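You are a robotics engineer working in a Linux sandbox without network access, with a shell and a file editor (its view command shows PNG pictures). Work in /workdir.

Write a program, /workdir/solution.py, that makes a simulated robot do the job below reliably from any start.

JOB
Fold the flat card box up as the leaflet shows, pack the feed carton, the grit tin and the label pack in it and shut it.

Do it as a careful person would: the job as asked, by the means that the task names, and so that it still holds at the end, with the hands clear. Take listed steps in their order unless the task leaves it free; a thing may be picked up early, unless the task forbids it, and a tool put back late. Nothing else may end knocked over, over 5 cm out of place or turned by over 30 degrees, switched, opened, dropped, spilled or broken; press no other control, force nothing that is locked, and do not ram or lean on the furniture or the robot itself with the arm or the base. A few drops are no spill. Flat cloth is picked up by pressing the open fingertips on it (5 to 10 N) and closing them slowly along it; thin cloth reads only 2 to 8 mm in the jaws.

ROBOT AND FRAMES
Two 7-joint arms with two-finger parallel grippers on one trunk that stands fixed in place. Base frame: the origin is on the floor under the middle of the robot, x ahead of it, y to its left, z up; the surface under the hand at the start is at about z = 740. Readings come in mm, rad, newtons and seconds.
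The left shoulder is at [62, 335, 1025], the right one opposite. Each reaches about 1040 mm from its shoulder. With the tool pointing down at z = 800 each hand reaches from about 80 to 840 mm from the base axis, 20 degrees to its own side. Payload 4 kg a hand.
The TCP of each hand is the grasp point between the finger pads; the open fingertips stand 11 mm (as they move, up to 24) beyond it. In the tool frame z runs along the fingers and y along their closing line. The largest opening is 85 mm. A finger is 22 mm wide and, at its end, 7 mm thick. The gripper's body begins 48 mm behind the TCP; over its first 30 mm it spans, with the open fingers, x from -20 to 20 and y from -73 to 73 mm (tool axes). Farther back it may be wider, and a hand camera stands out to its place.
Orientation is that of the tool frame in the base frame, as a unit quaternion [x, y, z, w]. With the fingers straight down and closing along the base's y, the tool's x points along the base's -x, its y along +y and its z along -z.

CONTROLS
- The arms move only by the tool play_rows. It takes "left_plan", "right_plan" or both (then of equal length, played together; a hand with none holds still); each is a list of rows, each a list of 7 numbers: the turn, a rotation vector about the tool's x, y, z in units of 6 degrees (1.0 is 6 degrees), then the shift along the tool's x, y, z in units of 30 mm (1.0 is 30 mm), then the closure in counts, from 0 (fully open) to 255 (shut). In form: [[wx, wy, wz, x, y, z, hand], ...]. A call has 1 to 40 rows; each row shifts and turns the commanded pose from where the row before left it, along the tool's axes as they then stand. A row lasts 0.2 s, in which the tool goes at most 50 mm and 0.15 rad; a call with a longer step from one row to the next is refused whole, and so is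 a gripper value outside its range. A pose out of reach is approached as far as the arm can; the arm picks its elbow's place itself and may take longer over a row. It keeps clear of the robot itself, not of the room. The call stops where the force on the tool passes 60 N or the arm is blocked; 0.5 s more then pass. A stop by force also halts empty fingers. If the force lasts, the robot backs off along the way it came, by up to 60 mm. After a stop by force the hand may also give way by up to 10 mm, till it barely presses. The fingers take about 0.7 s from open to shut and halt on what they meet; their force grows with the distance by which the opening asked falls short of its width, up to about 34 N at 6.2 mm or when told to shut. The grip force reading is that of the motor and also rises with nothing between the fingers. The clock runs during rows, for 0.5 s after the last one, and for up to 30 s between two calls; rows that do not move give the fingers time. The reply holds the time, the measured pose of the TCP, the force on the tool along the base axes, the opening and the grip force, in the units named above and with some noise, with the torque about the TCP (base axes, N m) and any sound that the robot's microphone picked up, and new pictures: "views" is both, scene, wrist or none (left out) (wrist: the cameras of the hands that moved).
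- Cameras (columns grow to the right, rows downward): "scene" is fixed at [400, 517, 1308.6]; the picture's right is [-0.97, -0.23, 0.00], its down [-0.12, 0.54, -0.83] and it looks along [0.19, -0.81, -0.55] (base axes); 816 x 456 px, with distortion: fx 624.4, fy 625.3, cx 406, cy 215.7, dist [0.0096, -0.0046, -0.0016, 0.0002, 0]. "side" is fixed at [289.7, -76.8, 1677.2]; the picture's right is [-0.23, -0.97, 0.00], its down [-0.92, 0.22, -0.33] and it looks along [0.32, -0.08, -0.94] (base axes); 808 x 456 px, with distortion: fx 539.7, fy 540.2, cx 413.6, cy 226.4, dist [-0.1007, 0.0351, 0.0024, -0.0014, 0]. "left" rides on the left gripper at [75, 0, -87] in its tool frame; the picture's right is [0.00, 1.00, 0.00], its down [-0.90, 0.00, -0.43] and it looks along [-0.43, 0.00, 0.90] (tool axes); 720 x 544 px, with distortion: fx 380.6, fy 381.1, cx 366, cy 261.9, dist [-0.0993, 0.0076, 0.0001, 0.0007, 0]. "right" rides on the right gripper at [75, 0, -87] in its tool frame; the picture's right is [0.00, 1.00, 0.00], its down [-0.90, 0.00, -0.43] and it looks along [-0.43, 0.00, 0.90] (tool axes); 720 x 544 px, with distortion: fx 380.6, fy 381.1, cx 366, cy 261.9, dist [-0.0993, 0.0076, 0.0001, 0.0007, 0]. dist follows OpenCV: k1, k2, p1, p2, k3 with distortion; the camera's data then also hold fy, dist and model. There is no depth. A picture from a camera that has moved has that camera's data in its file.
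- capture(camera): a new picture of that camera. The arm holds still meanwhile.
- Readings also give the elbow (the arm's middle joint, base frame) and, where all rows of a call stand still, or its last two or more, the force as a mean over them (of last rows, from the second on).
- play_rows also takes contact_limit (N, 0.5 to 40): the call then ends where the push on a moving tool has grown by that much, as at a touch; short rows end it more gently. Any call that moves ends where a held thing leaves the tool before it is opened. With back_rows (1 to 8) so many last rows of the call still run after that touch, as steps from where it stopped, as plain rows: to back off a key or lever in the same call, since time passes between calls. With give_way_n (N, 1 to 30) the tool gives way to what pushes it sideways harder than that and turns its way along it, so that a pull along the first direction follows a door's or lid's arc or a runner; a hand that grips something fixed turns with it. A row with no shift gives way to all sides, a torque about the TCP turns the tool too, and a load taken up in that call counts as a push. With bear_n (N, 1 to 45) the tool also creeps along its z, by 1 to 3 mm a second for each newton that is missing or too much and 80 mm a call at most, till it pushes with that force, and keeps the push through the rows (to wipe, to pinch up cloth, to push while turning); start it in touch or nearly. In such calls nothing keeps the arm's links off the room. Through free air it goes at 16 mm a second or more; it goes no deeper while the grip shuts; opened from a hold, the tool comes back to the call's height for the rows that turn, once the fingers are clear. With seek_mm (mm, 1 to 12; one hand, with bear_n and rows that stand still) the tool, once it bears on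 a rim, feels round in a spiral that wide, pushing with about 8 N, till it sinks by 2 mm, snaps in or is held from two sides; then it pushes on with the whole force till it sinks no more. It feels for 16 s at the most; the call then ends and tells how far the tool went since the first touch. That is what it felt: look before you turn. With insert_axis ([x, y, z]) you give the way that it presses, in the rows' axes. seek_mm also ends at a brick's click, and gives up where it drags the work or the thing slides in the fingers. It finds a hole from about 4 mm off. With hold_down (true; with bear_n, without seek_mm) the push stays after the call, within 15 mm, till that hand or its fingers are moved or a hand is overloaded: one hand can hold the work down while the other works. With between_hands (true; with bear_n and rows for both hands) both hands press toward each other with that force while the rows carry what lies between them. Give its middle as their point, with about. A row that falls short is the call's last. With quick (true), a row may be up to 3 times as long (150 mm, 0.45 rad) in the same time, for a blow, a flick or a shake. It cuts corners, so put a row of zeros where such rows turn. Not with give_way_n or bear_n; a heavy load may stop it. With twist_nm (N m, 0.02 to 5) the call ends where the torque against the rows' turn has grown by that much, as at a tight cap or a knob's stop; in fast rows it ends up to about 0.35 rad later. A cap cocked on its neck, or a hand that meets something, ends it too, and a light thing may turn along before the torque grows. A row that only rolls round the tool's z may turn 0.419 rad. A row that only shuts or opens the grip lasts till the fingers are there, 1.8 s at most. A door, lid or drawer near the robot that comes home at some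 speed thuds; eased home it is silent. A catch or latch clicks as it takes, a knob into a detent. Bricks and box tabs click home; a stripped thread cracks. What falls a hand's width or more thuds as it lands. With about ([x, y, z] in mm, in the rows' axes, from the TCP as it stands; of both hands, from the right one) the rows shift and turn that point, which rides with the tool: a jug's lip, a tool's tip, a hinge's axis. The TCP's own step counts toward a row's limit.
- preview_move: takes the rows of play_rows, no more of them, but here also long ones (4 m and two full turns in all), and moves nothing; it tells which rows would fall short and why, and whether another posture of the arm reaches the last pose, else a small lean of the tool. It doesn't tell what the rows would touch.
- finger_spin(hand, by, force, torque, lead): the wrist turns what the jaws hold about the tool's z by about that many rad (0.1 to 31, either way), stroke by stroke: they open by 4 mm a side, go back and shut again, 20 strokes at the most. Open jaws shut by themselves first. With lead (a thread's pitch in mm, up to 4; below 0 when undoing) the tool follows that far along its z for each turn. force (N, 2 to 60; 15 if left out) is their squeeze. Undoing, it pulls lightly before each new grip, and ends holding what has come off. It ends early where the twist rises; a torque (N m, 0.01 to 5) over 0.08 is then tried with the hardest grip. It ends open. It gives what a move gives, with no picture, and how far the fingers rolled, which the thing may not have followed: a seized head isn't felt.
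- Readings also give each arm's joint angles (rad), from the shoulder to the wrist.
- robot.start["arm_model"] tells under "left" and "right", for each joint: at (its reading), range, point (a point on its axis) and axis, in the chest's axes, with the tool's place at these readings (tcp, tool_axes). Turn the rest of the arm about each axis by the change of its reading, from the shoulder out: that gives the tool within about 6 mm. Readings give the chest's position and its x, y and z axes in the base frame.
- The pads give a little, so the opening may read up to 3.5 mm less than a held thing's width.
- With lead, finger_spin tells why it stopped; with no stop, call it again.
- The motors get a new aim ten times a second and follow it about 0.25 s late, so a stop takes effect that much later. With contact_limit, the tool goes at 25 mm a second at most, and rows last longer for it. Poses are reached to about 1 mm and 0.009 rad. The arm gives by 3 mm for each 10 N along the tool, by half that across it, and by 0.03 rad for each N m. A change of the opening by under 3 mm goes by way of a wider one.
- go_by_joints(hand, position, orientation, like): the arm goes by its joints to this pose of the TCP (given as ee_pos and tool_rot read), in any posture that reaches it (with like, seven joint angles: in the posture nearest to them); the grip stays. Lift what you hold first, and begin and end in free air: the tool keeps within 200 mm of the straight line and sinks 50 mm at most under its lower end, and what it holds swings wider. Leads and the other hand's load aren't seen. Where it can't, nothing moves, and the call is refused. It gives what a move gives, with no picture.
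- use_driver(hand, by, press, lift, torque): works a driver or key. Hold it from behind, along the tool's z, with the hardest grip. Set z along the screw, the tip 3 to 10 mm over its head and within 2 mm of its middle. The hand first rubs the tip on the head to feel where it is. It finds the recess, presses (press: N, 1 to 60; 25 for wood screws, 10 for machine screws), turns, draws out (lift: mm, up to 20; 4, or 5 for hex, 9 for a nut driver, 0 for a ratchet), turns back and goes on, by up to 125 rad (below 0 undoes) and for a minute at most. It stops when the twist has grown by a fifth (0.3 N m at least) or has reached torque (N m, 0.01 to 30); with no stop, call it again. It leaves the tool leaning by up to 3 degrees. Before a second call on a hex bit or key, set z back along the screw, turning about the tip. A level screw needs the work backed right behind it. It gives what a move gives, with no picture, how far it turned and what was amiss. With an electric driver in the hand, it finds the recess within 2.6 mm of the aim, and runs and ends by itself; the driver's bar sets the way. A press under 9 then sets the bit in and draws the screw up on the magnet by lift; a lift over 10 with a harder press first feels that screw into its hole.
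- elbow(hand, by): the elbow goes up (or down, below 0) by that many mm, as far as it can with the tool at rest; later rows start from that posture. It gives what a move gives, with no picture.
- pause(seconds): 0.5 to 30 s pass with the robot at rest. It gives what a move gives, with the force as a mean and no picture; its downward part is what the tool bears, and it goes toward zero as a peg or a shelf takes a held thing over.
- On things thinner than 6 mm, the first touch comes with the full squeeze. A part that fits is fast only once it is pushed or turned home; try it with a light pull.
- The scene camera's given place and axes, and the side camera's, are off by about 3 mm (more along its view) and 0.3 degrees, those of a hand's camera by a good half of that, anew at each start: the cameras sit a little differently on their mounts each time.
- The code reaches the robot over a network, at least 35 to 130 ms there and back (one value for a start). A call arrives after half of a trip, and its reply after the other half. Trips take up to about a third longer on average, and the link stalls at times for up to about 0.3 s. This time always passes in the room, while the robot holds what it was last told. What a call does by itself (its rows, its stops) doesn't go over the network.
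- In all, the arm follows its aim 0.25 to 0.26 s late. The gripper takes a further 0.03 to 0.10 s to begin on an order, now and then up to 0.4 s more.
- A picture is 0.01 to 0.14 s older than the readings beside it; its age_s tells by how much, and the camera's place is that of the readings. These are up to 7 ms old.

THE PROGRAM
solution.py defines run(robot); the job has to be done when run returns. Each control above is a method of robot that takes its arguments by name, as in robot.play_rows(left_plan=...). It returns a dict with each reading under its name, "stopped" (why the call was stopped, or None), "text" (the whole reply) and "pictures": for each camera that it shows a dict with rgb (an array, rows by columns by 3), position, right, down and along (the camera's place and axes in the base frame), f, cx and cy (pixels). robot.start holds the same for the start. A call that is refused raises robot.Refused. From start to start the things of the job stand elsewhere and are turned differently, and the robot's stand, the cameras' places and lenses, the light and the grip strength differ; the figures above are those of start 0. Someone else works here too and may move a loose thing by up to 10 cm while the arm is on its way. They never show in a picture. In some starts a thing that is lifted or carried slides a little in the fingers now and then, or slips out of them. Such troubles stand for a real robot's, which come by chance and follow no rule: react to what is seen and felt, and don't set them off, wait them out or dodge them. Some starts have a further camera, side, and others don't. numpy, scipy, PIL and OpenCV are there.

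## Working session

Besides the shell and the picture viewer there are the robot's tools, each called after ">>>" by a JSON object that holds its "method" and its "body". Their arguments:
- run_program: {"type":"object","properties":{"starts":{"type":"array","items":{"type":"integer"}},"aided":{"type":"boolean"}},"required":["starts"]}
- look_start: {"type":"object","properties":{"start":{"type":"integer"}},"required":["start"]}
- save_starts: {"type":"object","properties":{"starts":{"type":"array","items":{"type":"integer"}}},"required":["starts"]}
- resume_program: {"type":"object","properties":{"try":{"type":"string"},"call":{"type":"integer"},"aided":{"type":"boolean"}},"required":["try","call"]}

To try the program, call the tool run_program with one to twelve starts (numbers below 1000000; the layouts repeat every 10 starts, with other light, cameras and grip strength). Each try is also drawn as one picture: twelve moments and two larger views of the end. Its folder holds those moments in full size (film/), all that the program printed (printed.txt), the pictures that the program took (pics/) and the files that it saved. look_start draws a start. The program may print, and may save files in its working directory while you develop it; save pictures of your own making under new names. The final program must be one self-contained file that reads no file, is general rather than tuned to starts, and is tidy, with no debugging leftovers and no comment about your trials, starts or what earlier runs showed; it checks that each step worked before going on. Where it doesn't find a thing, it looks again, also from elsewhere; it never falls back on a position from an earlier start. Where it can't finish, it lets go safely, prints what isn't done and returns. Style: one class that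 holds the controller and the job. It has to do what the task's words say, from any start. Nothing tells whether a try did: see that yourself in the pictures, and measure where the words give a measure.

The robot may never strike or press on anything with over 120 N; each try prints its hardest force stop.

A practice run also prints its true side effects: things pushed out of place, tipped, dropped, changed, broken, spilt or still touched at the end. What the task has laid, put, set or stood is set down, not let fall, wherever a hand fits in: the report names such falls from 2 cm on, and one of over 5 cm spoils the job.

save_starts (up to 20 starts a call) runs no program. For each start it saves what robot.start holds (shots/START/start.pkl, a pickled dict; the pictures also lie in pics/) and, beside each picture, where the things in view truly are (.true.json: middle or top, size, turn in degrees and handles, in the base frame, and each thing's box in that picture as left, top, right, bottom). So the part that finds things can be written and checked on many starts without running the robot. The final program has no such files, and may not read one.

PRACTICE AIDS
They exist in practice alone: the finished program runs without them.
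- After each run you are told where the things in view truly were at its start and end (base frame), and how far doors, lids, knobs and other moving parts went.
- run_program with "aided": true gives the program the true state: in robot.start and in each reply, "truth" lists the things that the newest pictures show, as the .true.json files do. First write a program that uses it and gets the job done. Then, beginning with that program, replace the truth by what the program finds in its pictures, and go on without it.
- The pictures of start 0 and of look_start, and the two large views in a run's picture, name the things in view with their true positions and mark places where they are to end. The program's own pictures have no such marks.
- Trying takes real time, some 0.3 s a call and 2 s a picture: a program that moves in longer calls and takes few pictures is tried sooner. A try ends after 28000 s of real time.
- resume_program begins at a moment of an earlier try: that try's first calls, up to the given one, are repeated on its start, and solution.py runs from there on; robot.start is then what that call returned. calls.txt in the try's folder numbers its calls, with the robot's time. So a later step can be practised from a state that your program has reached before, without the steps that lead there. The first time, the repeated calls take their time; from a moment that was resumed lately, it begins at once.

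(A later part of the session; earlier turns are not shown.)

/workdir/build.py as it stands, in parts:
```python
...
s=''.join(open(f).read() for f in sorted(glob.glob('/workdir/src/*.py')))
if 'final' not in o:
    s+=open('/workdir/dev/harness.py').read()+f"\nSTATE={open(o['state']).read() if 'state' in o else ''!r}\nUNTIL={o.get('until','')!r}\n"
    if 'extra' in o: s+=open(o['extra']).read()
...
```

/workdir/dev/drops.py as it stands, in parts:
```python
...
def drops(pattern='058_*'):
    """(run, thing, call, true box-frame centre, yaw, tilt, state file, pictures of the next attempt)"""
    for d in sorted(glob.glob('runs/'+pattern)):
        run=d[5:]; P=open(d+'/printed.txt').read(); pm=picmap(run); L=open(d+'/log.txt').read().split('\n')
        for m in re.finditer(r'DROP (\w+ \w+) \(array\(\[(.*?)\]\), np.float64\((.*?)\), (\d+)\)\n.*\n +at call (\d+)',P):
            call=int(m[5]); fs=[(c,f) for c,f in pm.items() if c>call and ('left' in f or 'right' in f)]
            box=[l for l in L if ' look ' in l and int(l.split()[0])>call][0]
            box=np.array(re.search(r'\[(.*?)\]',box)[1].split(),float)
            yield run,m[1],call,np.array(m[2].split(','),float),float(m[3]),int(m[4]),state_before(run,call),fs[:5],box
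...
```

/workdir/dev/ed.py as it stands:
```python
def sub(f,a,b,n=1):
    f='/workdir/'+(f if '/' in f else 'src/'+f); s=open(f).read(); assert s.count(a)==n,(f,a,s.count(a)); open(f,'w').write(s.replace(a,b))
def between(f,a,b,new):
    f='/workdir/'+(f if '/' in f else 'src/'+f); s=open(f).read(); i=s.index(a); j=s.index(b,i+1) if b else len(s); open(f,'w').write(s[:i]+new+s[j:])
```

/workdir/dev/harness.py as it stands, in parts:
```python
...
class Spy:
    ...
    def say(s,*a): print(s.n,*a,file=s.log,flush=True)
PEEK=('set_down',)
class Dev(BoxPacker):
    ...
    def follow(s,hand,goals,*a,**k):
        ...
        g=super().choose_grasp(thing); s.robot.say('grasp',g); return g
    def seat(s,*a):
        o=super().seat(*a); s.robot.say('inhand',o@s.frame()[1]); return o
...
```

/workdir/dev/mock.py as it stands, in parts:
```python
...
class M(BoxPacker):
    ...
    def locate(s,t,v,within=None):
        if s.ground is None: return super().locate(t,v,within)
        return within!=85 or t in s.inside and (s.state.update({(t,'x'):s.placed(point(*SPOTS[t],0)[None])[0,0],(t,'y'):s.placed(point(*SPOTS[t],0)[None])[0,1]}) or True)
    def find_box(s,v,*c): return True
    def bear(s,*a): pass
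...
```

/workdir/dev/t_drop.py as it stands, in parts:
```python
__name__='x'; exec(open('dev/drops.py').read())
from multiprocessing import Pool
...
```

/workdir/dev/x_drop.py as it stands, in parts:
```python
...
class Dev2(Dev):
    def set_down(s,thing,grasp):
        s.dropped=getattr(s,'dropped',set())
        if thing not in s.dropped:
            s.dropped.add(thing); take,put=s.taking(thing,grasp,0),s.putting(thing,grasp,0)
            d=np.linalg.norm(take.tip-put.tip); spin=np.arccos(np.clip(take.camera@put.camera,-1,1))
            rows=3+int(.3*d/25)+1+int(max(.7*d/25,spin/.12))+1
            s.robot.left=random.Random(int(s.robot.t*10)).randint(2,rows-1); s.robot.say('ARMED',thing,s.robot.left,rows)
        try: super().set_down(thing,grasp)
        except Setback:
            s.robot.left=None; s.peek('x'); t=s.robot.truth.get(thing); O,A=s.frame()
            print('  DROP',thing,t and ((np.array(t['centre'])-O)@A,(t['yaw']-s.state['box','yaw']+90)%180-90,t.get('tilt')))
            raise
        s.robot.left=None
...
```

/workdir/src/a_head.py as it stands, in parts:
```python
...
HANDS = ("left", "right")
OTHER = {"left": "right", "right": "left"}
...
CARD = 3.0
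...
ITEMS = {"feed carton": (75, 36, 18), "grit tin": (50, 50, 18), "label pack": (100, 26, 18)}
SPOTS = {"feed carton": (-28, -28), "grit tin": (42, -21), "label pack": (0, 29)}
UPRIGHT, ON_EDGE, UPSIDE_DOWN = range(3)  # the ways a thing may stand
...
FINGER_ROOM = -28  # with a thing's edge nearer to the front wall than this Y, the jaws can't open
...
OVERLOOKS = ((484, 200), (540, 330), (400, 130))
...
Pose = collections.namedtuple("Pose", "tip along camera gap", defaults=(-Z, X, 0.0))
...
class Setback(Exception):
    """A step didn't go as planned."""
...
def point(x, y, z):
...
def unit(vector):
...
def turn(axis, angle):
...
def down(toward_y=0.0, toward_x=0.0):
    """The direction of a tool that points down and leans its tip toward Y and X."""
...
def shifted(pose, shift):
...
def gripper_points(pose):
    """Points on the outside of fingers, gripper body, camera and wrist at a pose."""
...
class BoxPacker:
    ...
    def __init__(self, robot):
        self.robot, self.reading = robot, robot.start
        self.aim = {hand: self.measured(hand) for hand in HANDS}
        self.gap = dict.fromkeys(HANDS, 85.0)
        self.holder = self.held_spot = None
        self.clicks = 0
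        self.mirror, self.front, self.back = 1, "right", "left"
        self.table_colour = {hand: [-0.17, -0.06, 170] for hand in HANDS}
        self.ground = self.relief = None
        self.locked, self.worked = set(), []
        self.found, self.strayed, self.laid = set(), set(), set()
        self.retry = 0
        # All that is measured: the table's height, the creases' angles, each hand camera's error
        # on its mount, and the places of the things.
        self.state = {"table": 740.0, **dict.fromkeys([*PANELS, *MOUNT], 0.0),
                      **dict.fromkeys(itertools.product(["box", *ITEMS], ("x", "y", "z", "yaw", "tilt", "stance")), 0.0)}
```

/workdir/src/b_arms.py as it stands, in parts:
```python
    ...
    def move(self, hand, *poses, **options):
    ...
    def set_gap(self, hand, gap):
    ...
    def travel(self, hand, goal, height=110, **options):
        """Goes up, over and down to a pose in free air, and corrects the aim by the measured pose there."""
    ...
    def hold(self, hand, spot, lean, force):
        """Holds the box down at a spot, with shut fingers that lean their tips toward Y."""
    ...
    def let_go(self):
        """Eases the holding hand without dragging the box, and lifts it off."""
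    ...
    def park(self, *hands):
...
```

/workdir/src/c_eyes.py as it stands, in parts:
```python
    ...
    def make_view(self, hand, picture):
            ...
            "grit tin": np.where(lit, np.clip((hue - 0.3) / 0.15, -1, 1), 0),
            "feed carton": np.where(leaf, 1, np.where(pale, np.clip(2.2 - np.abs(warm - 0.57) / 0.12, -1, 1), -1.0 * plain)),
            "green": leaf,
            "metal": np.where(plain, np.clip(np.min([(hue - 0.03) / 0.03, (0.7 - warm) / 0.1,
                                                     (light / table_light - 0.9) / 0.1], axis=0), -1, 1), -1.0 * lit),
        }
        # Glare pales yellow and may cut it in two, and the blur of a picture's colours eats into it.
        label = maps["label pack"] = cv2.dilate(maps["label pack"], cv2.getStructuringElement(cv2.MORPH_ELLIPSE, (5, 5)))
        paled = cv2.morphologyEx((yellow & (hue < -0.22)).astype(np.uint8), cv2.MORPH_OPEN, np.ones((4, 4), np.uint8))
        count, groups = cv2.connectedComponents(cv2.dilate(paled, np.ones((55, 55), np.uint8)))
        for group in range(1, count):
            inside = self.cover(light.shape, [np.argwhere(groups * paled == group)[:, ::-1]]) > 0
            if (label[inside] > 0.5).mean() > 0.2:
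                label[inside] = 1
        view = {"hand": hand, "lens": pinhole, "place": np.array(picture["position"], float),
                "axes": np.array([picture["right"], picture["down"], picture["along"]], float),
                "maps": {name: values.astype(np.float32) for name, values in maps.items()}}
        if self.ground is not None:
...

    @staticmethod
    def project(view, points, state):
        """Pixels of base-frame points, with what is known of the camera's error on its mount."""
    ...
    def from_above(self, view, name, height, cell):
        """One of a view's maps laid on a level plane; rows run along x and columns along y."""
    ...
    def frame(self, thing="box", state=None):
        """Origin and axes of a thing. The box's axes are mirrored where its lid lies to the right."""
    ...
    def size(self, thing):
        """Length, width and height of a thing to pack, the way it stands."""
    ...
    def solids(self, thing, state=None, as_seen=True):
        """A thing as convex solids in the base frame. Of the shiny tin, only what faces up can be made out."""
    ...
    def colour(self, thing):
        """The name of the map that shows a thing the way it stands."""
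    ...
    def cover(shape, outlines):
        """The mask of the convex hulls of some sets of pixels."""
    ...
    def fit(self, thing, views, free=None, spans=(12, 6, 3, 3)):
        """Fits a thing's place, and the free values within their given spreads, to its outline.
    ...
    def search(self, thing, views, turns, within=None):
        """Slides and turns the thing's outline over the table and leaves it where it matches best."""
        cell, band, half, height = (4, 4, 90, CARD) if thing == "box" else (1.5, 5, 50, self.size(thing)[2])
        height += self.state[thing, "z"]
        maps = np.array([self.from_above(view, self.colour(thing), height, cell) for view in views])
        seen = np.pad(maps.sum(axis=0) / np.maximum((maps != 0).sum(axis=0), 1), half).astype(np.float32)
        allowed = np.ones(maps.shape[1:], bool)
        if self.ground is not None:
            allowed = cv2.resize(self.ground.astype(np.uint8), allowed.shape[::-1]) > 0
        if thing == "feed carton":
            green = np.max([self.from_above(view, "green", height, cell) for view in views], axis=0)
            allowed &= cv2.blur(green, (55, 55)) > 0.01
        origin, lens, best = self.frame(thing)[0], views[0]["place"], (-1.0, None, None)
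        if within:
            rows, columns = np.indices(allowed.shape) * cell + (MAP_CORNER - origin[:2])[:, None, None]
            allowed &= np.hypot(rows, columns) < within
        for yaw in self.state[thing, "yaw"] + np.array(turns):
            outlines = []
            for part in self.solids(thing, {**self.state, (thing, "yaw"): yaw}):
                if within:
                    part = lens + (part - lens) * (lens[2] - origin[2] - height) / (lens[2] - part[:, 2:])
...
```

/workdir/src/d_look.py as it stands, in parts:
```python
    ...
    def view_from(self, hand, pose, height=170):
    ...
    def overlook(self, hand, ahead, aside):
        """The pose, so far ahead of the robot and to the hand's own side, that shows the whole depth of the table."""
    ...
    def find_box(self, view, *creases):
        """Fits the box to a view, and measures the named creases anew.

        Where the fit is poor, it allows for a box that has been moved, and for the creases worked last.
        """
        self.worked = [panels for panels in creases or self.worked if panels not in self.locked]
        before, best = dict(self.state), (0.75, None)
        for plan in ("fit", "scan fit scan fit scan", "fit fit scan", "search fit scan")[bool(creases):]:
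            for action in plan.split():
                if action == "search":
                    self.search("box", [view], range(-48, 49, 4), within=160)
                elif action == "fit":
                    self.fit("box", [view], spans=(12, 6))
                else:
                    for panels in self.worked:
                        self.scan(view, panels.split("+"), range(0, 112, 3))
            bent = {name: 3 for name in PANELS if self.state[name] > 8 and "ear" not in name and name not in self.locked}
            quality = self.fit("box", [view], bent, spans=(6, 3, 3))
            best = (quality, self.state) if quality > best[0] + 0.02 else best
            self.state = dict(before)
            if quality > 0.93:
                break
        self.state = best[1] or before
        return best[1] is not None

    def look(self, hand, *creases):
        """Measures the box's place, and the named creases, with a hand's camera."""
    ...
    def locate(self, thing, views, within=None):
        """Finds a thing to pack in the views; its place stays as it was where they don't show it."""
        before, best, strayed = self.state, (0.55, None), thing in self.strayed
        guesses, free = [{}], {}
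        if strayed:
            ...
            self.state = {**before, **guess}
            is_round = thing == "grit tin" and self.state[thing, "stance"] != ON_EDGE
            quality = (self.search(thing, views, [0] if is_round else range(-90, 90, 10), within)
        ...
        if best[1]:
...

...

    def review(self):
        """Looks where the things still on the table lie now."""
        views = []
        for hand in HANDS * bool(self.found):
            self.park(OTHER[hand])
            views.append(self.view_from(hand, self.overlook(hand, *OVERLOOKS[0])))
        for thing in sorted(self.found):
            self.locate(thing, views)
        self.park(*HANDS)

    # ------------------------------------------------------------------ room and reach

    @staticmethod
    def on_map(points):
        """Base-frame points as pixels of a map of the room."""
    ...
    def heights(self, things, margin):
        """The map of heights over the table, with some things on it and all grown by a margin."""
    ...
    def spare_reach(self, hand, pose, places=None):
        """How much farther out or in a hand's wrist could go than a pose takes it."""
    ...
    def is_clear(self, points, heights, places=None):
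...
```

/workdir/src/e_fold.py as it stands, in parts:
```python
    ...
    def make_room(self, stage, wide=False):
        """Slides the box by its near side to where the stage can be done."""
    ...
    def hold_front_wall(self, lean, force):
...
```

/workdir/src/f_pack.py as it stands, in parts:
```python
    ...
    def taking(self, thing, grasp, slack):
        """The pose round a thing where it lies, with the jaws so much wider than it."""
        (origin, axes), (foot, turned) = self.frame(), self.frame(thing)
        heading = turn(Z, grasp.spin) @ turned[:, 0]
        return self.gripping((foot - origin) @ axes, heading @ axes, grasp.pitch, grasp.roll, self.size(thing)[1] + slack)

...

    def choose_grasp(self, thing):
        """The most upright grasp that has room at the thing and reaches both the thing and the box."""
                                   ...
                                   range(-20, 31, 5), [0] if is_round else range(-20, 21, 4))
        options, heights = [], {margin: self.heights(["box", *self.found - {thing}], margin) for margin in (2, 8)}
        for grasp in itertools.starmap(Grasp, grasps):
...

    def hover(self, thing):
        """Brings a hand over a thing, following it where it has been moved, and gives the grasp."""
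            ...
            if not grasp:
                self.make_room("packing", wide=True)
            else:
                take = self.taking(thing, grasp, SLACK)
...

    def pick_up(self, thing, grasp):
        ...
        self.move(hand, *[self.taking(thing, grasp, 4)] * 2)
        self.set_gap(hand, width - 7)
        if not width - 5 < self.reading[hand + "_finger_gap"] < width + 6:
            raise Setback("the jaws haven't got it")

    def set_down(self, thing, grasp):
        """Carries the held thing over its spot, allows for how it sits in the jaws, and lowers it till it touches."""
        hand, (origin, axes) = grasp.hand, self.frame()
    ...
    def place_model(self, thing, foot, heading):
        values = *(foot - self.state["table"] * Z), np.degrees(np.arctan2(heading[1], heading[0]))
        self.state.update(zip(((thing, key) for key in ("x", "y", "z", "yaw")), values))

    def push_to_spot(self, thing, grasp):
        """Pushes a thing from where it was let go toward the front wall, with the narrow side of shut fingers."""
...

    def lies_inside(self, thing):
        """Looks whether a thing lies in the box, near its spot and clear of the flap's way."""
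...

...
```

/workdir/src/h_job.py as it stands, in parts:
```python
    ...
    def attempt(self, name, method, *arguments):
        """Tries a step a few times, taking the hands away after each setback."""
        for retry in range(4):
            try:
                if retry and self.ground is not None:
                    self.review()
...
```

View /workdir/pics/s.png

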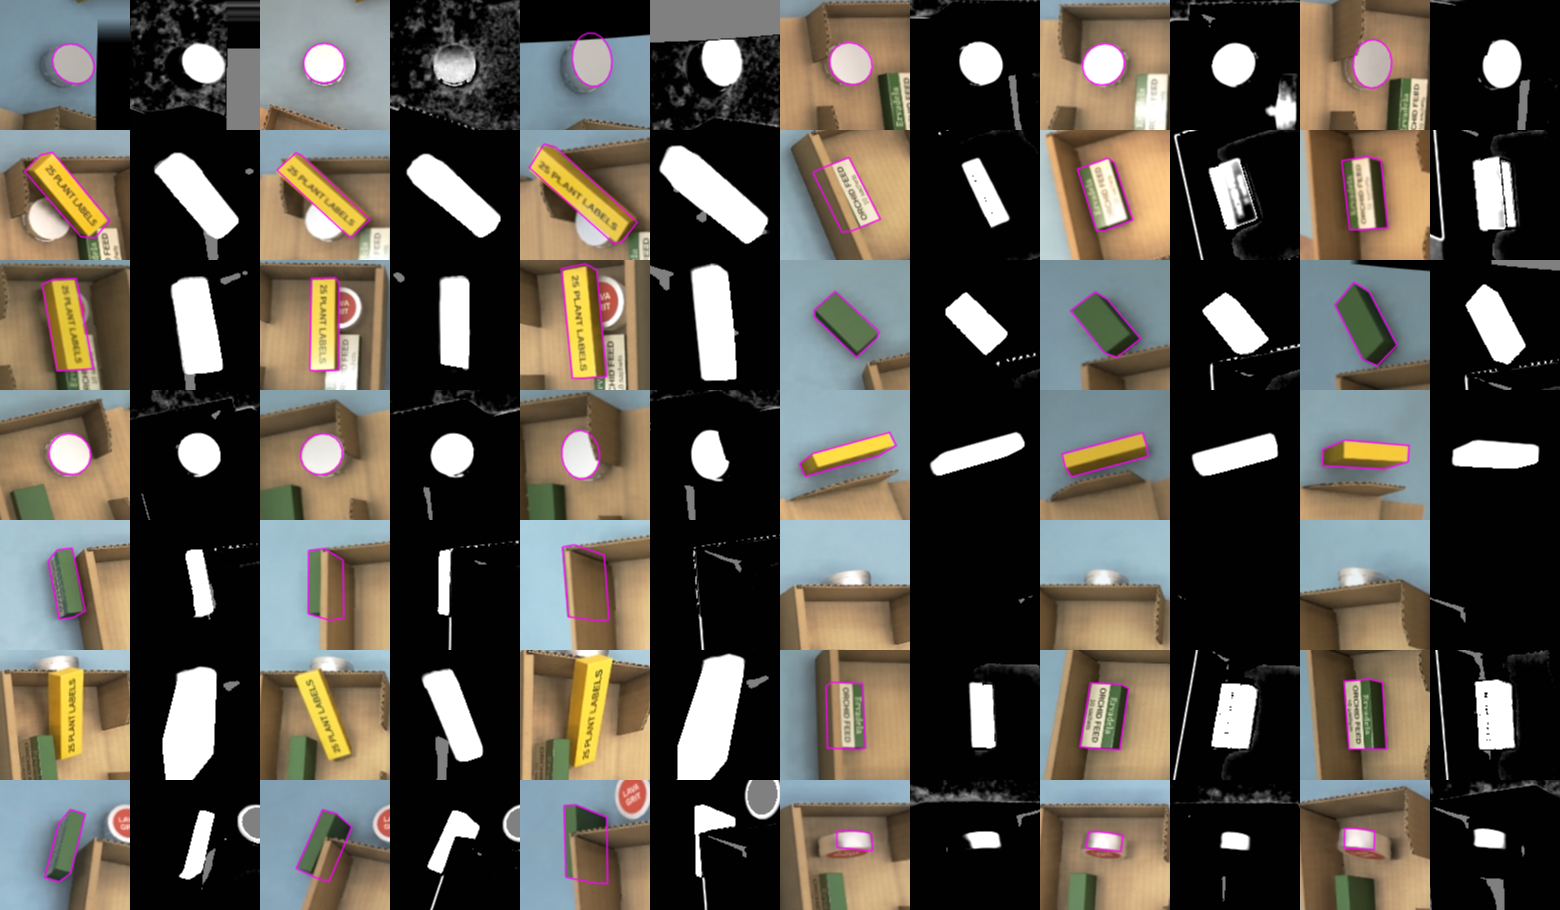

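```bash
cd /workdir && python3 - <<'E'
exec(open('dev/ed.py').read())
sub('a_head.py','''        self.found, self.strayed, self.laid = set(), set(), set()
''','''        self.found, self.strayed = set(), set()  # things still to pack, and those that may stand any way
''')
sub('c_eyes.py','''        paled = cv2.morphologyEx((yellow & (hue < -0.22)).astype(np.uint8), cv2.MORPH_OPEN, np.ones((4, 4), np.uint8))
''','''        paled = (yellow & (hue < -0.22) & (light > 0.8 * table_light)).astype(np.uint8)
        paled = cv2.morphologyEx(paled, cv2.MORPH_OPEN, np.ones((4, 4), np.uint8))
''')
sub('c_eyes.py','''        if thing == "feed carton":
            green = np.max([self.from_above(view, "green", height, cell) for view in views], axis=0)
            allowed &= cv2.blur(green, (55, 55)) > 0.01
''','''        if self.colour(thing) in ("feed carton", "metal"):
            # The carton's white and the tin's look alike, but only the first has green beside it.
            green = np.max([self.from_above(view, "green", height, cell) for view in views], axis=0)
            allowed &= cv2.blur(green, (55, 55)) > 0.01 if thing == "feed carton" else cv2.blur(green, (21, 21)) < 0.02
''')
sub('c_eyes.py','''    @staticmethod
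    def folded(state):''','''    def is_round(self, thing):
        return thing == "grit tin" and self.state[thing, "stance"] != ON_EDGE

    @staticmethod
    def folded(state):''')
between('d_look.py','''        before, best, strayed = self.state''','''        self.state = best[1] or before
        if best[1]:''','''        before, best, guesses, free, spans = self.state, (0.53, None), [{}], {}, (8, 4, 3)
        if thing in self.strayed:
            ways = ([(stance, 1) for stance in (UPRIGHT, UPSIDE_DOWN, ON_EDGE)] if thing == "grit tin"
                    else itertools.product((UPRIGHT, ON_EDGE), (1, 21)))
            guesses += [{(thing, "stance"): stance, (thing, "z"): z, (thing, "tilt"): 0} for stance, z in ways]
            free = {(thing, "z"): 1.5} if thing == "grit tin" else {(thing, "z"): 6, (thing, "tilt"): 15}
            spans = (12, 12, *spans)
        for guess in guesses:
            self.state = {**before, **guess}
            turns = [0] if self.is_round(thing) else range(-90, 90, 10)
            quality = self.search(thing, views, turns, within) and self.fit(thing, views, free, spans)
            best = (quality, self.state) if quality > best[0] + 0.02 else best
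            if quality > 0.98:
                break
''')
between('d_look.py','''    def review(self):''','''        for thing in sorted(self.found):''','''    def review(self):
        """Looks where the things still to pack lie now; for one that has strayed, also behind the box's walls."""
        views = []
        if self.strayed & self.found:
            poses = [Pose(point(x, 0, 160), down(0, 19)) for x in (-35, 85)]
            hand = max(HANDS, key=lambda each: min(self.spare_reach(each, pose) for pose in poses))
            self.look(hand)
            views = [self.view_from(hand, pose) for pose in poses]
        for hand in HANDS * bool(self.found):
            self.park(OTHER[hand])
            views.append(self.view_from(hand, self.overlook(hand, *OVERLOOKS[0])))
''')
sub('f_pack.py','''        heading = turn(Z, grasp.spin) @ turned[:, 0]
''','''        heading = turn(Z, self.state[thing, "yaw"] + grasp.spin)[:, 0]
''')
sub('f_pack.py','''        (origin, axes), (foot, turned) = self.frame(), self.frame(thing)
''','''        (origin, axes), foot = self.frame(), self.frame(thing)[0]
''')
sub('f_pack.py','''    def choose_grasp(self, thing):''','''    def surroundings(self, thing, margin):
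        """The map of heights round a thing. What is packed already lies at its spot."""
        origin, axes = self.frame()
        for packed in set(ITEMS) - self.found:
            self.place_model(packed, origin + axes @ point(*SPOTS[packed], CARD), axes[:, 0])
        return self.heights(["box", *set(ITEMS) - {thing}], margin)

    def choose_grasp(self, thing):''')
sub('f_pack.py','''is_round = thing == "grit tin"''','''is_round = self.is_round(thing)''')
sub('f_pack.py','''self.heights(["box", *self.found - {thing}], margin) for margin in (2, 8)}''','''self.surroundings(thing, margin) for margin in (2, 8)}''')
sub('f_pack.py','''    def hover(self, thing):''','''    def way_clear(self, thing):
        """The shortest free way, in the base frame, to where the jaws get round a thing."""
        before, outline = self.state, self.solids(thing, as_seen=False)[0]
        raised = self.surroundings(thing, 0) > self.state[thing, "z"] + 8
        ways = [point(x, y, 0) for x, y in itertools.product(range(-72, 73, 8), repeat=2)]
        for way in sorted(ways, key=np.linalg.norm)[1:]:
            overlaps = [raised[self.cover(raised.shape, [self.on_map(outline + share * way)]) > 0].sum() for share in (0, 0.5, 1)]
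            if max(overlaps) == overlaps[0]:
                self.state = {**before, (thing, "x"): before[thing, "x"] + way[0], (thing, "y"): before[thing, "y"] + way[1]}
                grasp, self.state = self.choose_grasp(thing), before
                if grasp:
                    return way + 7 * unit(way)
        raise Setback("there is no room for the jaws round it")

    def drag_clear(self, thing):
        """Gives the jaws room at a thing: one that lies on the box is drawn aside by pressing on its top."""
        (origin, axes), (foot, turned) = self.frame(), self.frame(thing)
        top = (foot + turned[:, 2] * self.size(thing)[2] - origin) @ axes
        if abs(top[0]) > 80 or not -72 < top[1] < 254:
            return self.make_room("packing", wide=True)
        way = self.way_clear(thing)
        if top[1] < 72:
            hand, end = self.front, -Y
            self.park(*HANDS)
            self.hold(self.back, point(0, 170, CARD), -45, 20)
        else:
            hand, end = self.back, Y
            self.hold_front_wall(45, 15)
        poses = [Pose(top + 4 * unit(way) @ axes, -Z, camera) for camera in (X, end)]
        pose = max(poses, key=lambda each: self.is_clear(gripper_points(each), self.surroundings(thing, 2)))
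        self.travel(hand, shifted(pose, 35 * Z))
        self.move(hand, shifted(pose, -15 * Z), contact_limit=3)
        self.bear(hand, 7)
        self.follow(hand, [(self.aim[hand][0] + way, self.aim[hand][1], 0)], step=6)
        self.move(hand, self.here(hand), shifted(self.here(hand), 40 * Z), step=10)
        self.place_model(thing, foot + way, turned[:, 0])
        self.let_go()
        self.park(*HANDS)
        self.look(hand)

    def hover(self, thing):''')
sub('f_pack.py','''                self.make_room("packing", wide=True)
            else:''','''                self.drag_clear(thing)
            else:''')
sub('f_pack.py','''        self.set_gap(hand, width - 7)
        if not width''','''        self.set_gap(hand, width - 7)
        if thing in self.strayed and self.reading[hand + "_finger_gap"] < width - 5:
            self.state[thing, "stance"] = ON_EDGE
            width = self.size(thing)[1]
            self.set_gap(hand, width - 7)
        if not width''')
sub('f_pack.py','''np.degrees(np.arctan2(heading[1], heading[0]))
        self.state.update(zip(((thing, key) for key in ("x", "y", "z", "yaw")), values))''','''np.degrees(np.arctan2(heading[1], heading[0])), 0.0
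        self.state.update(zip(((thing, key) for key in ("x", "y", "z", "yaw", "tilt")), values))''')
between('f_pack.py','''    def lies_inside(self, thing):''',None,'''    def lies_inside(self, thing, leeway):
        """Looks whether a thing lies in the box, that near to its spot and out of the way of lid and flap."""
        self.park(*HANDS)
        view, before = self.look(self.back if SPOTS[thing][1] < 0 else self.front), dict(self.state)
        origin, axes = self.frame()
        self.place_model(thing, origin + CARD * Z, axes[:, 0])
        if not self.locate(thing, [view], 85):
            self.state = before
            return False
        corners = (self.solids(thing, as_seen=False)[0] - origin) @ axes
        return bool((corners > (-75.5, -58, -10)).all() and (corners < (75.5, 70, 57)).all()
                    and np.linalg.norm(corners.mean(axis=0)[:2] - SPOTS[thing]) < leeway)

    def transfer(self, thing):
        """Takes a thing from wherever it lies to its spot."""
        self.park(*HANDS)
        self.look(self.back)
        grasp = self.hover(thing)
        try:
            self.pick_up(thing, grasp)
            self.set_down(thing, grasp)
            if SPOTS[thing][1] - self.size(thing)[1] / 2 < FINGER_ROOM - 4:
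                self.push_to_spot(thing, grasp)
            if not self.lies_inside(thing, 12):
                raise Setback("it doesn't lie at its spot")
        except Setback:
            self.strayed.add(thing)
            here = self.here(grasp.hand)
            if here.gap < self.size(thing)[1] < self.reading[grasp.hand + "_finger_gap"] + 5:
                self.move(grasp.hand, shifted(here, -here.tip[2] * Z), contact_limit=3)
            raise

    def pack(self, thing):
        """Packs a thing. After several setbacks, any place in the box that lets it shut will do."""
        self.let_go()
        if self.retry < 3 or not self.lies_inside(thing, 100):
            self.transfer(thing)
        self.found.discard(thing)
''')
sub('h_job.py','''        for retry in range(4):
            try:
                if retry and self.ground is not None:''','''        for self.retry in range(5):
            try:
                if self.retry and self.ground is not None:''')
E
cat dev/labels.py | head -40; python3 dev/t_drop.py | grep -v "t0 .*True st0"
```

```text
exec(open('dev/tv.py').read())
from multiprocessing import Pool
def one(run):
    out=[]; pm=picmap(run); L=open(f'runs/{run}/log.txt').read().split('\n'); stage=''
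    for i,l in enumerate(L):
        if '=====' in l: stage=l
        m=re.match(r'(\d+) locate label pack True q(\S+) \[(.*?)\]',l)
        if m and int(m[1]) in pm and 'label' in stage or m and int(m[1])<8:
            c=int(m[1]); x,y,z,yaw=map(float,m[3].split()[:4]); t='label pack'
            b=new(state_before(run,max(c-1,0))); vs=[view(b,pm[k]) for k in ((c-1,c) if c<8 else (c,))]
            b.state.update({(t,'x'):x+15,(t,'y'):y-15,(t,'z'):z,(t,'yaw'):yaw+25}); fit=b.fit; q=[0]
            def f(*a,**k): q.append(fit(*a,**k)); return q[-1]
            b.fit=f; ok=b.locate(t,vs,140 if c>8 else None); e=(b.frame(t)[0][:2]-[x,y])@turn(Z,yaw)[:2,:2]
            out.append((run,c,'loc',ok,round(max(q),2),float(m[2]),e))
        if 'inhand' in l and 'label' in stage:
            c=int(l.split()[0]); b=new(state_before(run,c)); p=pic(pm[c]); v=view(b,pm[c]); O,A=b.frame()
            tip=np.array(re.search(r'tip\[(.*?)\]',[k for k in L[:i] if 'set_down' in k][-1])[1].split(),float); tip[2]=63; fit=b.fit; q=[0]
            def f(*a,**k): q.append(fit(*a,**k)); return q[-1]
            b.fit=f
            e=b.seat('label pack',v,O+A@tip,A[:,0])@A; out.append((run,c,'seat',True,round(max(q),2),0,e[:2]))
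    return out
runs=sorted(r[5:] for a in sys.argv[1:] for r in glob.glob(f'runs/{a}_start*'))
R_=sum(Pool(2).map(one,runs),[])
for r in R_:
    if not r[3] or r[4]<(0.85 if r[2]=='loc' else 0.6) or np.hypot(*r[6])>4: print(*r)
for k in ('loc','seat'): print(k,len([r for r in R_ if r[2]==k]),np.mean([r[4] for r in R_ if r[2]==k]).round(3),np.mean([r[5] for r in R_ if r[2]==k]).round(3))
60 grit  t180 [153.5  34.9   8.9] -> True st2 err[-0.9  0.2  1.4] yaw25 tilt0 6.2s 2:0.95
61 grit  t180 [22.2 30.9 11.8] -> True st2 err[ 0.5 -1.7 -0.9] yaw8 tilt0 2.7s 2:1.0
61 label t23 [43.5 20.6 42.8] -> True st0 err[-0.6 -0.8  1.7] yaw-1 tilt16 5.2s 0:0.9
66 feed  t180 [148.2 -77.9   8.9] -> True st0 err[1.  0.4 0. ] yaw1 tilt2 2.3s 0:1.0
66 grit  t180 [37.9 29.6 11.9] -> True st2 err[-0.6  0.4 -0.4] yaw59 tilt0 3.3s 2:0.99
66 label t90 [116.5 204.5  12.9] -> True st1 err[ 0.9  1.4 -0.4] yaw0 tilt0 6.9s 0:0.76 0:0.76 0:0.76 1:1.0
67 feed  t90 [ 52.8 -88.3  18. ] -> True st1 err[ 0.9  0.9 -1. ] yaw1 tilt1 5.8s 1:0.64
67 grit  t91 [92.4  1.9 25. ] -> False st0 err[152.5  16.  -16. ] yaw-82 tilt0 5.3s 0:0.37 1:0.0
67 label t30 [36.9  0.8 36. ] -> True st0 err[-0.5 -0.2  1.7] yaw-1 tilt-28 2.9s 0:1.0
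69 feed  t90 [ 82.2 -93.3  17.8] -> True st1 err[-1.1 -0.9 -1.6] yaw-0 tilt-0 5.0s 1:0.79
69 grit  t83 [41.4 -4.1 26.8] -> True st1 err[ 1.7  7.1 -1.2] yaw-5 tilt0 3.9s 1:0.79
```

```bash
cd /workdir && python3 - <<'E'
exec(open('dev/ed.py').read())
sub('h_job.py','''        for self.retry in range(5):
            try:
                if self.retry and self.ground is not None:''','''        for retry in range(5):
            self.retry = retry
            try:
                if retry and self.ground is not None:''')
E
time timeout 560 python3 dev/labels.py 056 057
```

```text
056_start21 6 loc True 0.78 1.0 [3.3 0.4]
056_start21 240 loc True 0.76 0.78 [-0.   0.3]
056_start31 234 loc True 0.76 0.99 [-0.4  0.2]
056_start31 241 seat True 0.57 0 [-0.7  1.1]
056_start31 253 loc True 0.71 0.65 [-0.2 -0.1]
057_start47 6 loc True 0.95 1.0 [ 3.9 -3.2]
057_start48 242 loc True 0.83 0.83 [0.5 0.1]
loc 77 0.977 0.985
seat 24 0.905 0.0
real	0m25.060s
user	0m44.171s
sys	0m4.431s
```

```bash
cd /workdir && for t in 0.0 0.5 0.6; do sed -i "s/(light > [0-9.]* \* table_light)).astype(np.uint8)/(light > $t * table_light)).astype(np.uint8)/" src/c_eyes.py; echo "== $t"; python3 dev/labels.py 056 057; python3 dev/t_drop.py 058_start67 | grep label; done
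```

```text
== 0.0
056_start21 6 loc True 0.79 1.0 [3.3 0.4]
056_start21 240 loc True 0.76 0.78 [-0.   0.4]
056_start30 291 seat True 0.53 0 [0. 0.]
056_start31 234 loc True 0.76 0.99 [-0.4  0.2]
056_start31 253 loc True 0.77 0.65 [-0.3 -0.3]
056_start31 275 seat True 0.54 0 [0. 0.]
056_start32 298 seat True 0.56 0 [ 1.9 -2. ]
056_start33 264 seat True 0.51 0 [0. 0.]
056_start37 285 seat True 0.56 0 [ 2.1 -0.7]
057_start47 6 loc True 0.94 1.0 [ 3.9 -3. ]
057_start48 242 loc True 0.83 0.83 [ 0. -0.]
057_start48 249 seat True 0.54 0 [0. 0.]
loc 77 0.978 0.985
seat 24 0.711 0.0
67 label t30 [36.9  0.8 36. ] -> False st0 err[ 225.4 -180.6  -27. ] yaw54 tilt0 2.3s 
== 0.5
056_start21 6 loc True 0.79 1.0 [3.3 0.4]
056_start21 240 loc True 0.76 0.78 [-0.   0.4]
056_start31 234 loc True 0.76 0.99 [-0.4  0.2]
056_start31 253 loc True 0.71 0.65 [-0.2 -0.1]
056_start32 298 seat True 0.58 0 [ 1.9 -1.8]
056_start33 264 seat True 0.58 0 [ 0.9 -0.1]
057_start47 6 loc True 0.94 1.0 [ 3.9 -3. ]
057_start48 242 loc True 0.83 0.83 [ 0. -0.]
loc 77 0.978 0.985
seat 24 0.88 0.0
67 label t30 [36.9  0.8 36. ] -> True st0 err[-0.6 -0.1  2.2] yaw-1 tilt-28 1.8s 0:1.0
== 0.6
056_start21 6 loc True 0.79 1.0 [3.3 0.5]
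056_start21 240 loc True 0.76 0.78 [-0.   0.4]
056_start31 234 loc True 0.76 0.99 [-0.4  0.2]
056_start31 241 seat True 0.59 0 [-0.7  0.9]
056_start31 253 loc True 0.71 0.65 [-0.2 -0.1]
057_start47 6 loc True 0.94 1.0 [ 3.9 -3.2]
057_start48 242 loc True 0.83 0.83 [ 0. -0.]
loc 77 0.978 0.985
seat 24 0.905 0.0
67 label t30 [36.9  0.8 36. ] -> True st0 err[-0.6 -0.1  2. ] yaw-1 tilt-28 2.8s 0:1.0
```

```bash
cd /workdir && sed -i "s/(light > [0-9.]* \* table_light)).astype(np.uint8)/(light > 0.7 * table_light)).astype(np.uint8)/" src/c_eyes.py && python3 - <<'E'
exec(open('dev/ed.py').read())
sub('dev/mock.py',"return within!=85 or t in s.inside and (s.state.update({(t,'x')","return within!=85 or t in s.inside and (s.state.update({(t,'x')")
sub('dev/harness.py','''    def seat(s,*a):''','''    def way_clear(s,*a):
        w=super().way_clear(*a); s.robot.say('way',w@s.frame()[1]); return w
    def seat(s,*a):''')
sub('dev/harness.py',"PEEK=('set_down',)","PEEK=('drag_clear',)")
sub('dev/x_drop.py',"randint(2,rows-1)","randint(3+(rows-3)//2,rows-1)")
sub('dev/x_drop.py',"print('  DROP',thing,t and ((np.array(t['centre'])-O)@A,(t['yaw']-s.state['box','yaw']+90)%180-90,t.get('tilt')))","print('  DROP',thing,t and ((np.array(t['centre'])-O)@A,round((t['yaw']-s.state['box','yaw']+90)%180-90),t.get('tilt')))")
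sub('dev/drops.py',r"np.float64\((.*?)\), (\d+)\)",r"(?:np.float64\()?([-\d.]+)\)?, (\d+)\)")
E
timeout 500 python3 dev/mock.py 0 2>&1 | tail -4; python3 build.py extra=dev/x_drop.py
```

```text
   raising the lid {'right': [268.0, 369.0]}
   shutting the lid {'right': [268.0, 419.0]}
The box is folded, packed and shut.
   calls 217 t 543
1543 lines
```

>>> {"method": "run_program", "body": {"starts": [70,71,72,73,74,75,76,77,78,79], "aided": true}}

```text
start 70: the program ran to its end; ended at 868 s after 443 calls; force stops 0; side effects: kit feed was dropped, not set down; feed carton was let fall 6 cm into its place; picture: runs/059_start70/film.png
truly, at the start (base frame, mm): flat card box middle [523.0, -253.0, 741.0], turned -3.0 degrees; feed carton middle [643.0, 53.0, 749.0], turned 148.0 degrees; flat card box inside top [523.0, -251.0, 743.0], turned -3.0 degrees; grit tin middle [704.0, -104.0, 749.0], turned -10.0 degrees; label pack middle [714.0, -265.0, 749.0], turned -71.0 degrees; flat card box inner wall middle [516.0, -404.0, 741.0], turned to 0.0 degrees (shut 90.0, open 0.0); flat card box wall top middle [517.0, -377.0, 741.0], turned to -0.0 degrees (shut 90.0, open 0.0); flat card box front wall middle [518.0, -349.0, 741.0], turned to -0.0 degrees (shut 90.0, open 0.0); flat card box lid flap middle [536.0, 20.0, 741.0], turned to 0.0 degrees (shut 90.0, open 0.0); flat card box left front ear middle [412.0, -345.0, 741.0], turned to -0.0 degrees (shut 90.0, open 0.0); flat card box left lid wing middle [437.0, -58.0, 741.0], turned to 0.0 degrees (shut 90.0, open 0.0); flat card box right front ear middle [624.0, -355.0, 741.0], turned to -0.0 degrees (shut 90.0, open 0.0); flat card box lid middle [532.0, -66.0, 741.0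], turned to -0.0 degrees (shut 90.0, open 0.0); flat card box left side middle [417.0, -248.0, 741.0], turned to -0.0 degrees (shut 90.0, open 0.0); flat card box right side middle [629.0, -258.0, 741.0], turned to -0.0 degrees (shut 90.0, open 0.0); flat card box right lid wing middle [628.0, -68.0, 741.0], turned to 0.0 degrees (shut 90.0, open 0.0)
truly, at the end (base frame, mm): flat card box middle [629.0, -244.0, 754.0], turned 113.0 degrees; feed carton middle [661.0, -258.0, 767.0], turned -67.0 degrees; flat card box inside top [627.0, -245.0, 756.0], turned 113.0 degrees; grit tin middle [594.0, -159.0, 764.0], turned 25.0 degrees; label pack middle [716.0, -267.0, 749.0], turned -71.0 degrees; flat card box left back ear middle [589.0, -321.0, 774.0], turned to 96.1 degrees (shut 90.0, open 0.0); flat card box left side middle [660.0, -320.0, 779.0], turned to 88.7 degrees (shut 90.0, open 0.0); flat card box left lid wing middle [485.0, -390.0, 763.0], turned to 90.5 degrees (shut 90.0, open 0.0); flat card box back wall middle [541.0, -282.0, 747.0], turned to 1.9 degrees (shut 90.0, open 0.0); flat card box right back ear middle [545.0, -222.0, 772.0], turned to 93.9 degrees (shut 90.0, open 0.0); flat card box lid middle [457.0, -318.0, 744.0], turned to 1.4 degrees (shut 90.0, open 0.0); flat card box wall top middle [688.0, -218.0, 810.0], turned to 78.6 degrees (shut 90.0, open 0.0); flat card box left front ear middle [711.0, -266.0, 785.0], turned to 89.6 degrees (shut 90.0, open 0.0); flat card box inner wall middle [686.0, -219.0, 786.0], turned to 100.4 degrees (shut 90.0, open 0.0); flat card box right lid wing middle [424.0, -249.0, 762.0], turned to 92.8 degrees (shut 90.0, open 0.0); flat card box right side middle [595.0, -170.0, 778.0],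 turned to 91.4 degrees (shut 90.0, open 0.0)
truly, parts that move: flat card box inner wall turns from 90 (shut) to 0 (open) degrees: 0 at the start, 0 to 143.6 on the way, 100.4 at the end; flat card box wall top turns from 90 (shut) to 0 (open) degrees: -0 at the start, -0 to 80.7 on the way, 78.6 at the end; flat card box front wall turns from 90 (shut) to 0 (open) degrees: -0 at the start, -0.1 to 90.5 on the way, 89.5 at the end; flat card box lid flap turns from 90 (shut) to 0 (open) degrees: 0 at the start, -0.1 to 112.9 on the way, 57.3 at the end; flat card box left front ear turns from 90 (shut) to 0 (open) degrees: -0 at the start, -17.3 to 148.9 on the way, 89.6 at the end; flat card box left lid wing turns from 90 (shut) to 0 (open) degrees: 0 at the start, 0 to 158 on the way, 90.5 at the end; flat card box right front ear turns from 90 (shut) to 0 (open) degrees: -0 at the start, -11.2 to 152.9 on the way, 89.6 at the end; flat card box lid turns from 90 (shut) to 0 (open) degrees: -0 at the start, -0.2 to 1.4 on the way, 1.4 at the end
  DROP feed carton (array([-20.2,  -6. ,  11.9]), -5, 0)
Setback in packing the feed carton: INDUCED: the held thing left the tool
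  at call 234
  DROP grit tin (array([99.2, -5.4, 24.9]), 81, 97)
Setback in packing the grit tin: INDUCED: the held thing left the tool
  at call 279
Setback in packing the grit tin: the box can't be made out
  at call 322
Setback in packing the grit tin: the box can't be made out
  at call 331
Setback in packing the grit tin: the box can't be made out
  at call 340
Setback in packing the grit tin: the box can't be made out
  at call 349
FAILED packing the grit tin
Setback in packing the label pack: the box can't be made out
  at call 358
Setback in packing the label pack: the box can't be made out
  at call 367
Setback in packing the label pack: the box can't be made out
  at call 376
Setback in packing the label pack: the box can't be made out
  at call 385
Setback in packing the label pack: the box can't be made out
  at call 394
FAILED packing the label pack
Setback in raising the lid: the box can't be made out
  at call 403
Setback in raising the lid: the box can't be made out
  at call 412
Setback in raising the lid: the box can't be made out
  at call 421
Setback in raising the lid: the box can't be made out
  at call 430
Setback in raising the lid: the box can't be made out
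  at call 439
Not done: raising the lid; shutting the lid
calls 443 t 868.4

start 71: the program ran to its end; ended at 800 s after 375 calls; force stops 0; side effects: none; picture: runs/059_start71/film.png
truly, at the start (base frame, mm): flat card box middle [533.0, -49.0, 741.0], turned 9.0 degrees; feed carton middle [764.0, 108.0, 749.0], turned 61.0 degrees; flat card box inside top [533.0, -47.0, 743.0], turned 9.0 degrees; grit tin middle [709.0, 216.0, 749.0], turned 13.0 degrees; label pack middle [724.0, -26.0, 749.0], turned -91.0 degrees; flat card box front wall middle [549.0, -144.0, 741.0], turned to -0.0 degrees (shut 90.0, open 0.0); flat card box wall top middle [553.0, -171.0, 741.0], turned to -0.0 degrees (shut 90.0, open 0.0); flat card box inner wall middle [557.0, -199.0, 741.0], turned to 0.0 degrees (shut 90.0, open 0.0); flat card box left front ear middle [444.0, -162.0, 741.0], turned to -0.0 degrees (shut 90.0, open 0.0); flat card box left side middle [428.0, -66.0, 741.0], turned to -0.0 degrees (shut 90.0, open 0.0); flat card box right front ear middle [653.0, -128.0, 741.0], turned to -0.0 degrees (shut 90.0, open 0.0); flat card box right side middle [638.0, -32.0, 741.0], turned to -0.0 degrees (shut 90.0, open 0.0); flat card box back wall middle [518.0, 46.0, 741.0], turned to -0.0 degrees (shut 90.0, open 0.0); flat card box lid flap middle [490.0, 221.0, 741.0], turned to 0.0 degrees (shut 90.0, open 0.0); flat card box left back ear middle [413.0, 29.0, 741.0], turned to 0.0 degrees (shut 90.0, open 0.0); flat card box lid middle [504.0, 136.0, 741.0], turned to -0.0 degrees (shut 90.0, open 0.0)
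truly, at the end (base frame, mm): flat card box middle [522.0, -46.0, 741.0], turned 0.0 degrees; feed carton middle [492.0, -72.0, 752.0], turned 0.0 degrees; flat card box inside top [522.0, -44.0, 743.0], turned 0.0 degrees; grit tin middle [565.0, -64.0, 752.0], turned 9.0 degrees; label pack middle [517.0, -12.0, 752.0], turned -179.0 degrees; flat card box wall top middle [522.0, -114.0, 791.0], turned to 78.6 degrees (shut 90.0, open 0.0); flat card box left front ear middle [469.0, -114.0, 766.0], turned to 89.6 degrees (shut 90.0, open 0.0); flat card box front wall middle [522.0, -118.0, 766.0], turned to 89.5 degrees (shut 90.0, open 0.0); flat card box lid flap middle [522.0, -106.0, 770.0], turned to 87.1 degrees (shut 90.0, open 0.0); flat card box inner wall middle [522.0, -111.0, 768.0], turned to 100.4 degrees (shut 90.0, open 0.0); flat card box right front ear middle [574.0, -114.0, 766.0], turned to 89.6 degrees (shut 90.0, open 0.0); flat card box left lid wing middle [445.0, -42.0, 772.0], turned to 90.7 degrees (shut 90.0, open 0.0); flat card box lid middle [522.0, -39.0, 790.0], turned to 92.6 degrees (shut 90.0, open 0.0); flat card box left side middle [440.0, -46.0, 766.0], turned to 89.3 degrees (shut 90.0, open 0.0); flat card box left back ear middle [467.0, 22.0, 766.0], turned to 89.4 degrees (shut 90.0, open 0.0); flat card box back wall middle [521.0, 27.0, 766.0], turned to 87.4 degrees (shut 90.0, open 0.0)
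truly, parts that move: flat card box front wall turns from 90 (shut) to 0 (open) degrees: -0 at the start, -0.2 to 90.6 on the way, 89.5 at the end; flat card box wall top turns from 90 (shut) to 0 (open) degrees: -0 at the start, -0 to 80.4 on the way, 78.6 at the end; flat card box inner wall turns from 90 (shut) to 0 (open) degrees: 0 at the start, 0 to 144.1 on the way, 100.4 at the end; flat card box left front ear turns from 90 (shut) to 0 (open) degrees: -0 at the start, -18.5 to 149 on the way, 89.6 at the end; flat card box left side turns from 90 (shut) to 0 (open) degrees: -0 at the start, -0 to 142.7 on the way, 89.3 at the end; flat card box right front ear turns from 90 (shut) to 0 (open) degrees: -0 at the start, -5.8 to 148.4 on the way, 89.6 at the end; flat card box right side turns from 90 (shut) to 0 (open) degrees: -0 at the start, -0 to 137.4 on the way, 89.2 at the end; flat card box back wall turns from 90 (shut) to 0 (open) degrees: -0 at the start, -1 to 90.6 on the way, 87.4 at the end
  DROP feed carton (array([13.3,  3.5, 11.8]), 11, 0)
Setback in packing the feed carton: INDUCED: the held thing left the tool
  at call 209
  DROP grit tin (array([108.8, 106.8,   8.8]), 7, 0)
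Setback in packing the grit tin: INDUCED: the held thing left the tool
  at call 254
  DROP label pack (array([45.5, 31.7, 37.8]), 30, 32)
Setback in packing the label pack: INDUCED: the held thing left the tool
  at call 299
The box is folded, packed and shut.
calls 375 t 799.5

start 72: the program ran to its end; ended at 1109 s after 562 calls; force stops 0; side effects: none; picture: runs/059_start72/film.png
truly, at the start (base frame, mm): flat card box middle [658.0, -100.0, 741.0], turned -178.0 degrees; feed carton middle [669.0, 166.0, 749.0], turned 99.0 degrees; flat card box inside top [658.0, -102.0, 743.0], turned -178.0 degrees; grit tin middle [774.0, 182.0, 749.0], turned 176.0 degrees; label pack middle [832.0, 28.0, 749.0], turned 89.0 degrees; flat card box right back ear middle [554.0, -199.0, 741.0], turned to 0.0 degrees (shut 90.0, open 0.0); flat card box right side middle [551.0, -103.0, 741.0], turned to -0.0 degrees (shut 90.0, open 0.0); flat card box right lid wing middle [568.0, -293.0, 741.0], turned to 0.0 degrees (shut 90.0, open 0.0); flat card box back wall middle [660.0, -197.0, 741.0], turned to -0.0 degrees (shut 90.0, open 0.0); flat card box right front ear middle [549.0, -6.0, 741.0], turned to -0.0 degrees (shut 90.0, open 0.0); flat card box inner wall middle [653.0, 51.0, 741.0], turned to 0.0 degrees (shut 90.0, open 0.0); flat card box lid middle [663.0, -288.0, 741.0], turned to 0.0 degrees (shut 90.0, open 0.0); flat card box wall top middle [654.0, 24.0, 741.0], turned to -0.0 degrees (shut 90.0, open 0.0); flat card box front wall middle [655.0, -4.0, 741.0], turned to -0.0 degrees (shut 90.0, open 0.0); flat card box lid flap middle [666.0, -374.0, 741.0], turned to 0.0 degrees (shut 90.0, open 0.0); flat card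 box left back ear middle [766.0, -193.0, 741.0], turned to 0.0 degrees (shut 90.0, open 0.0)
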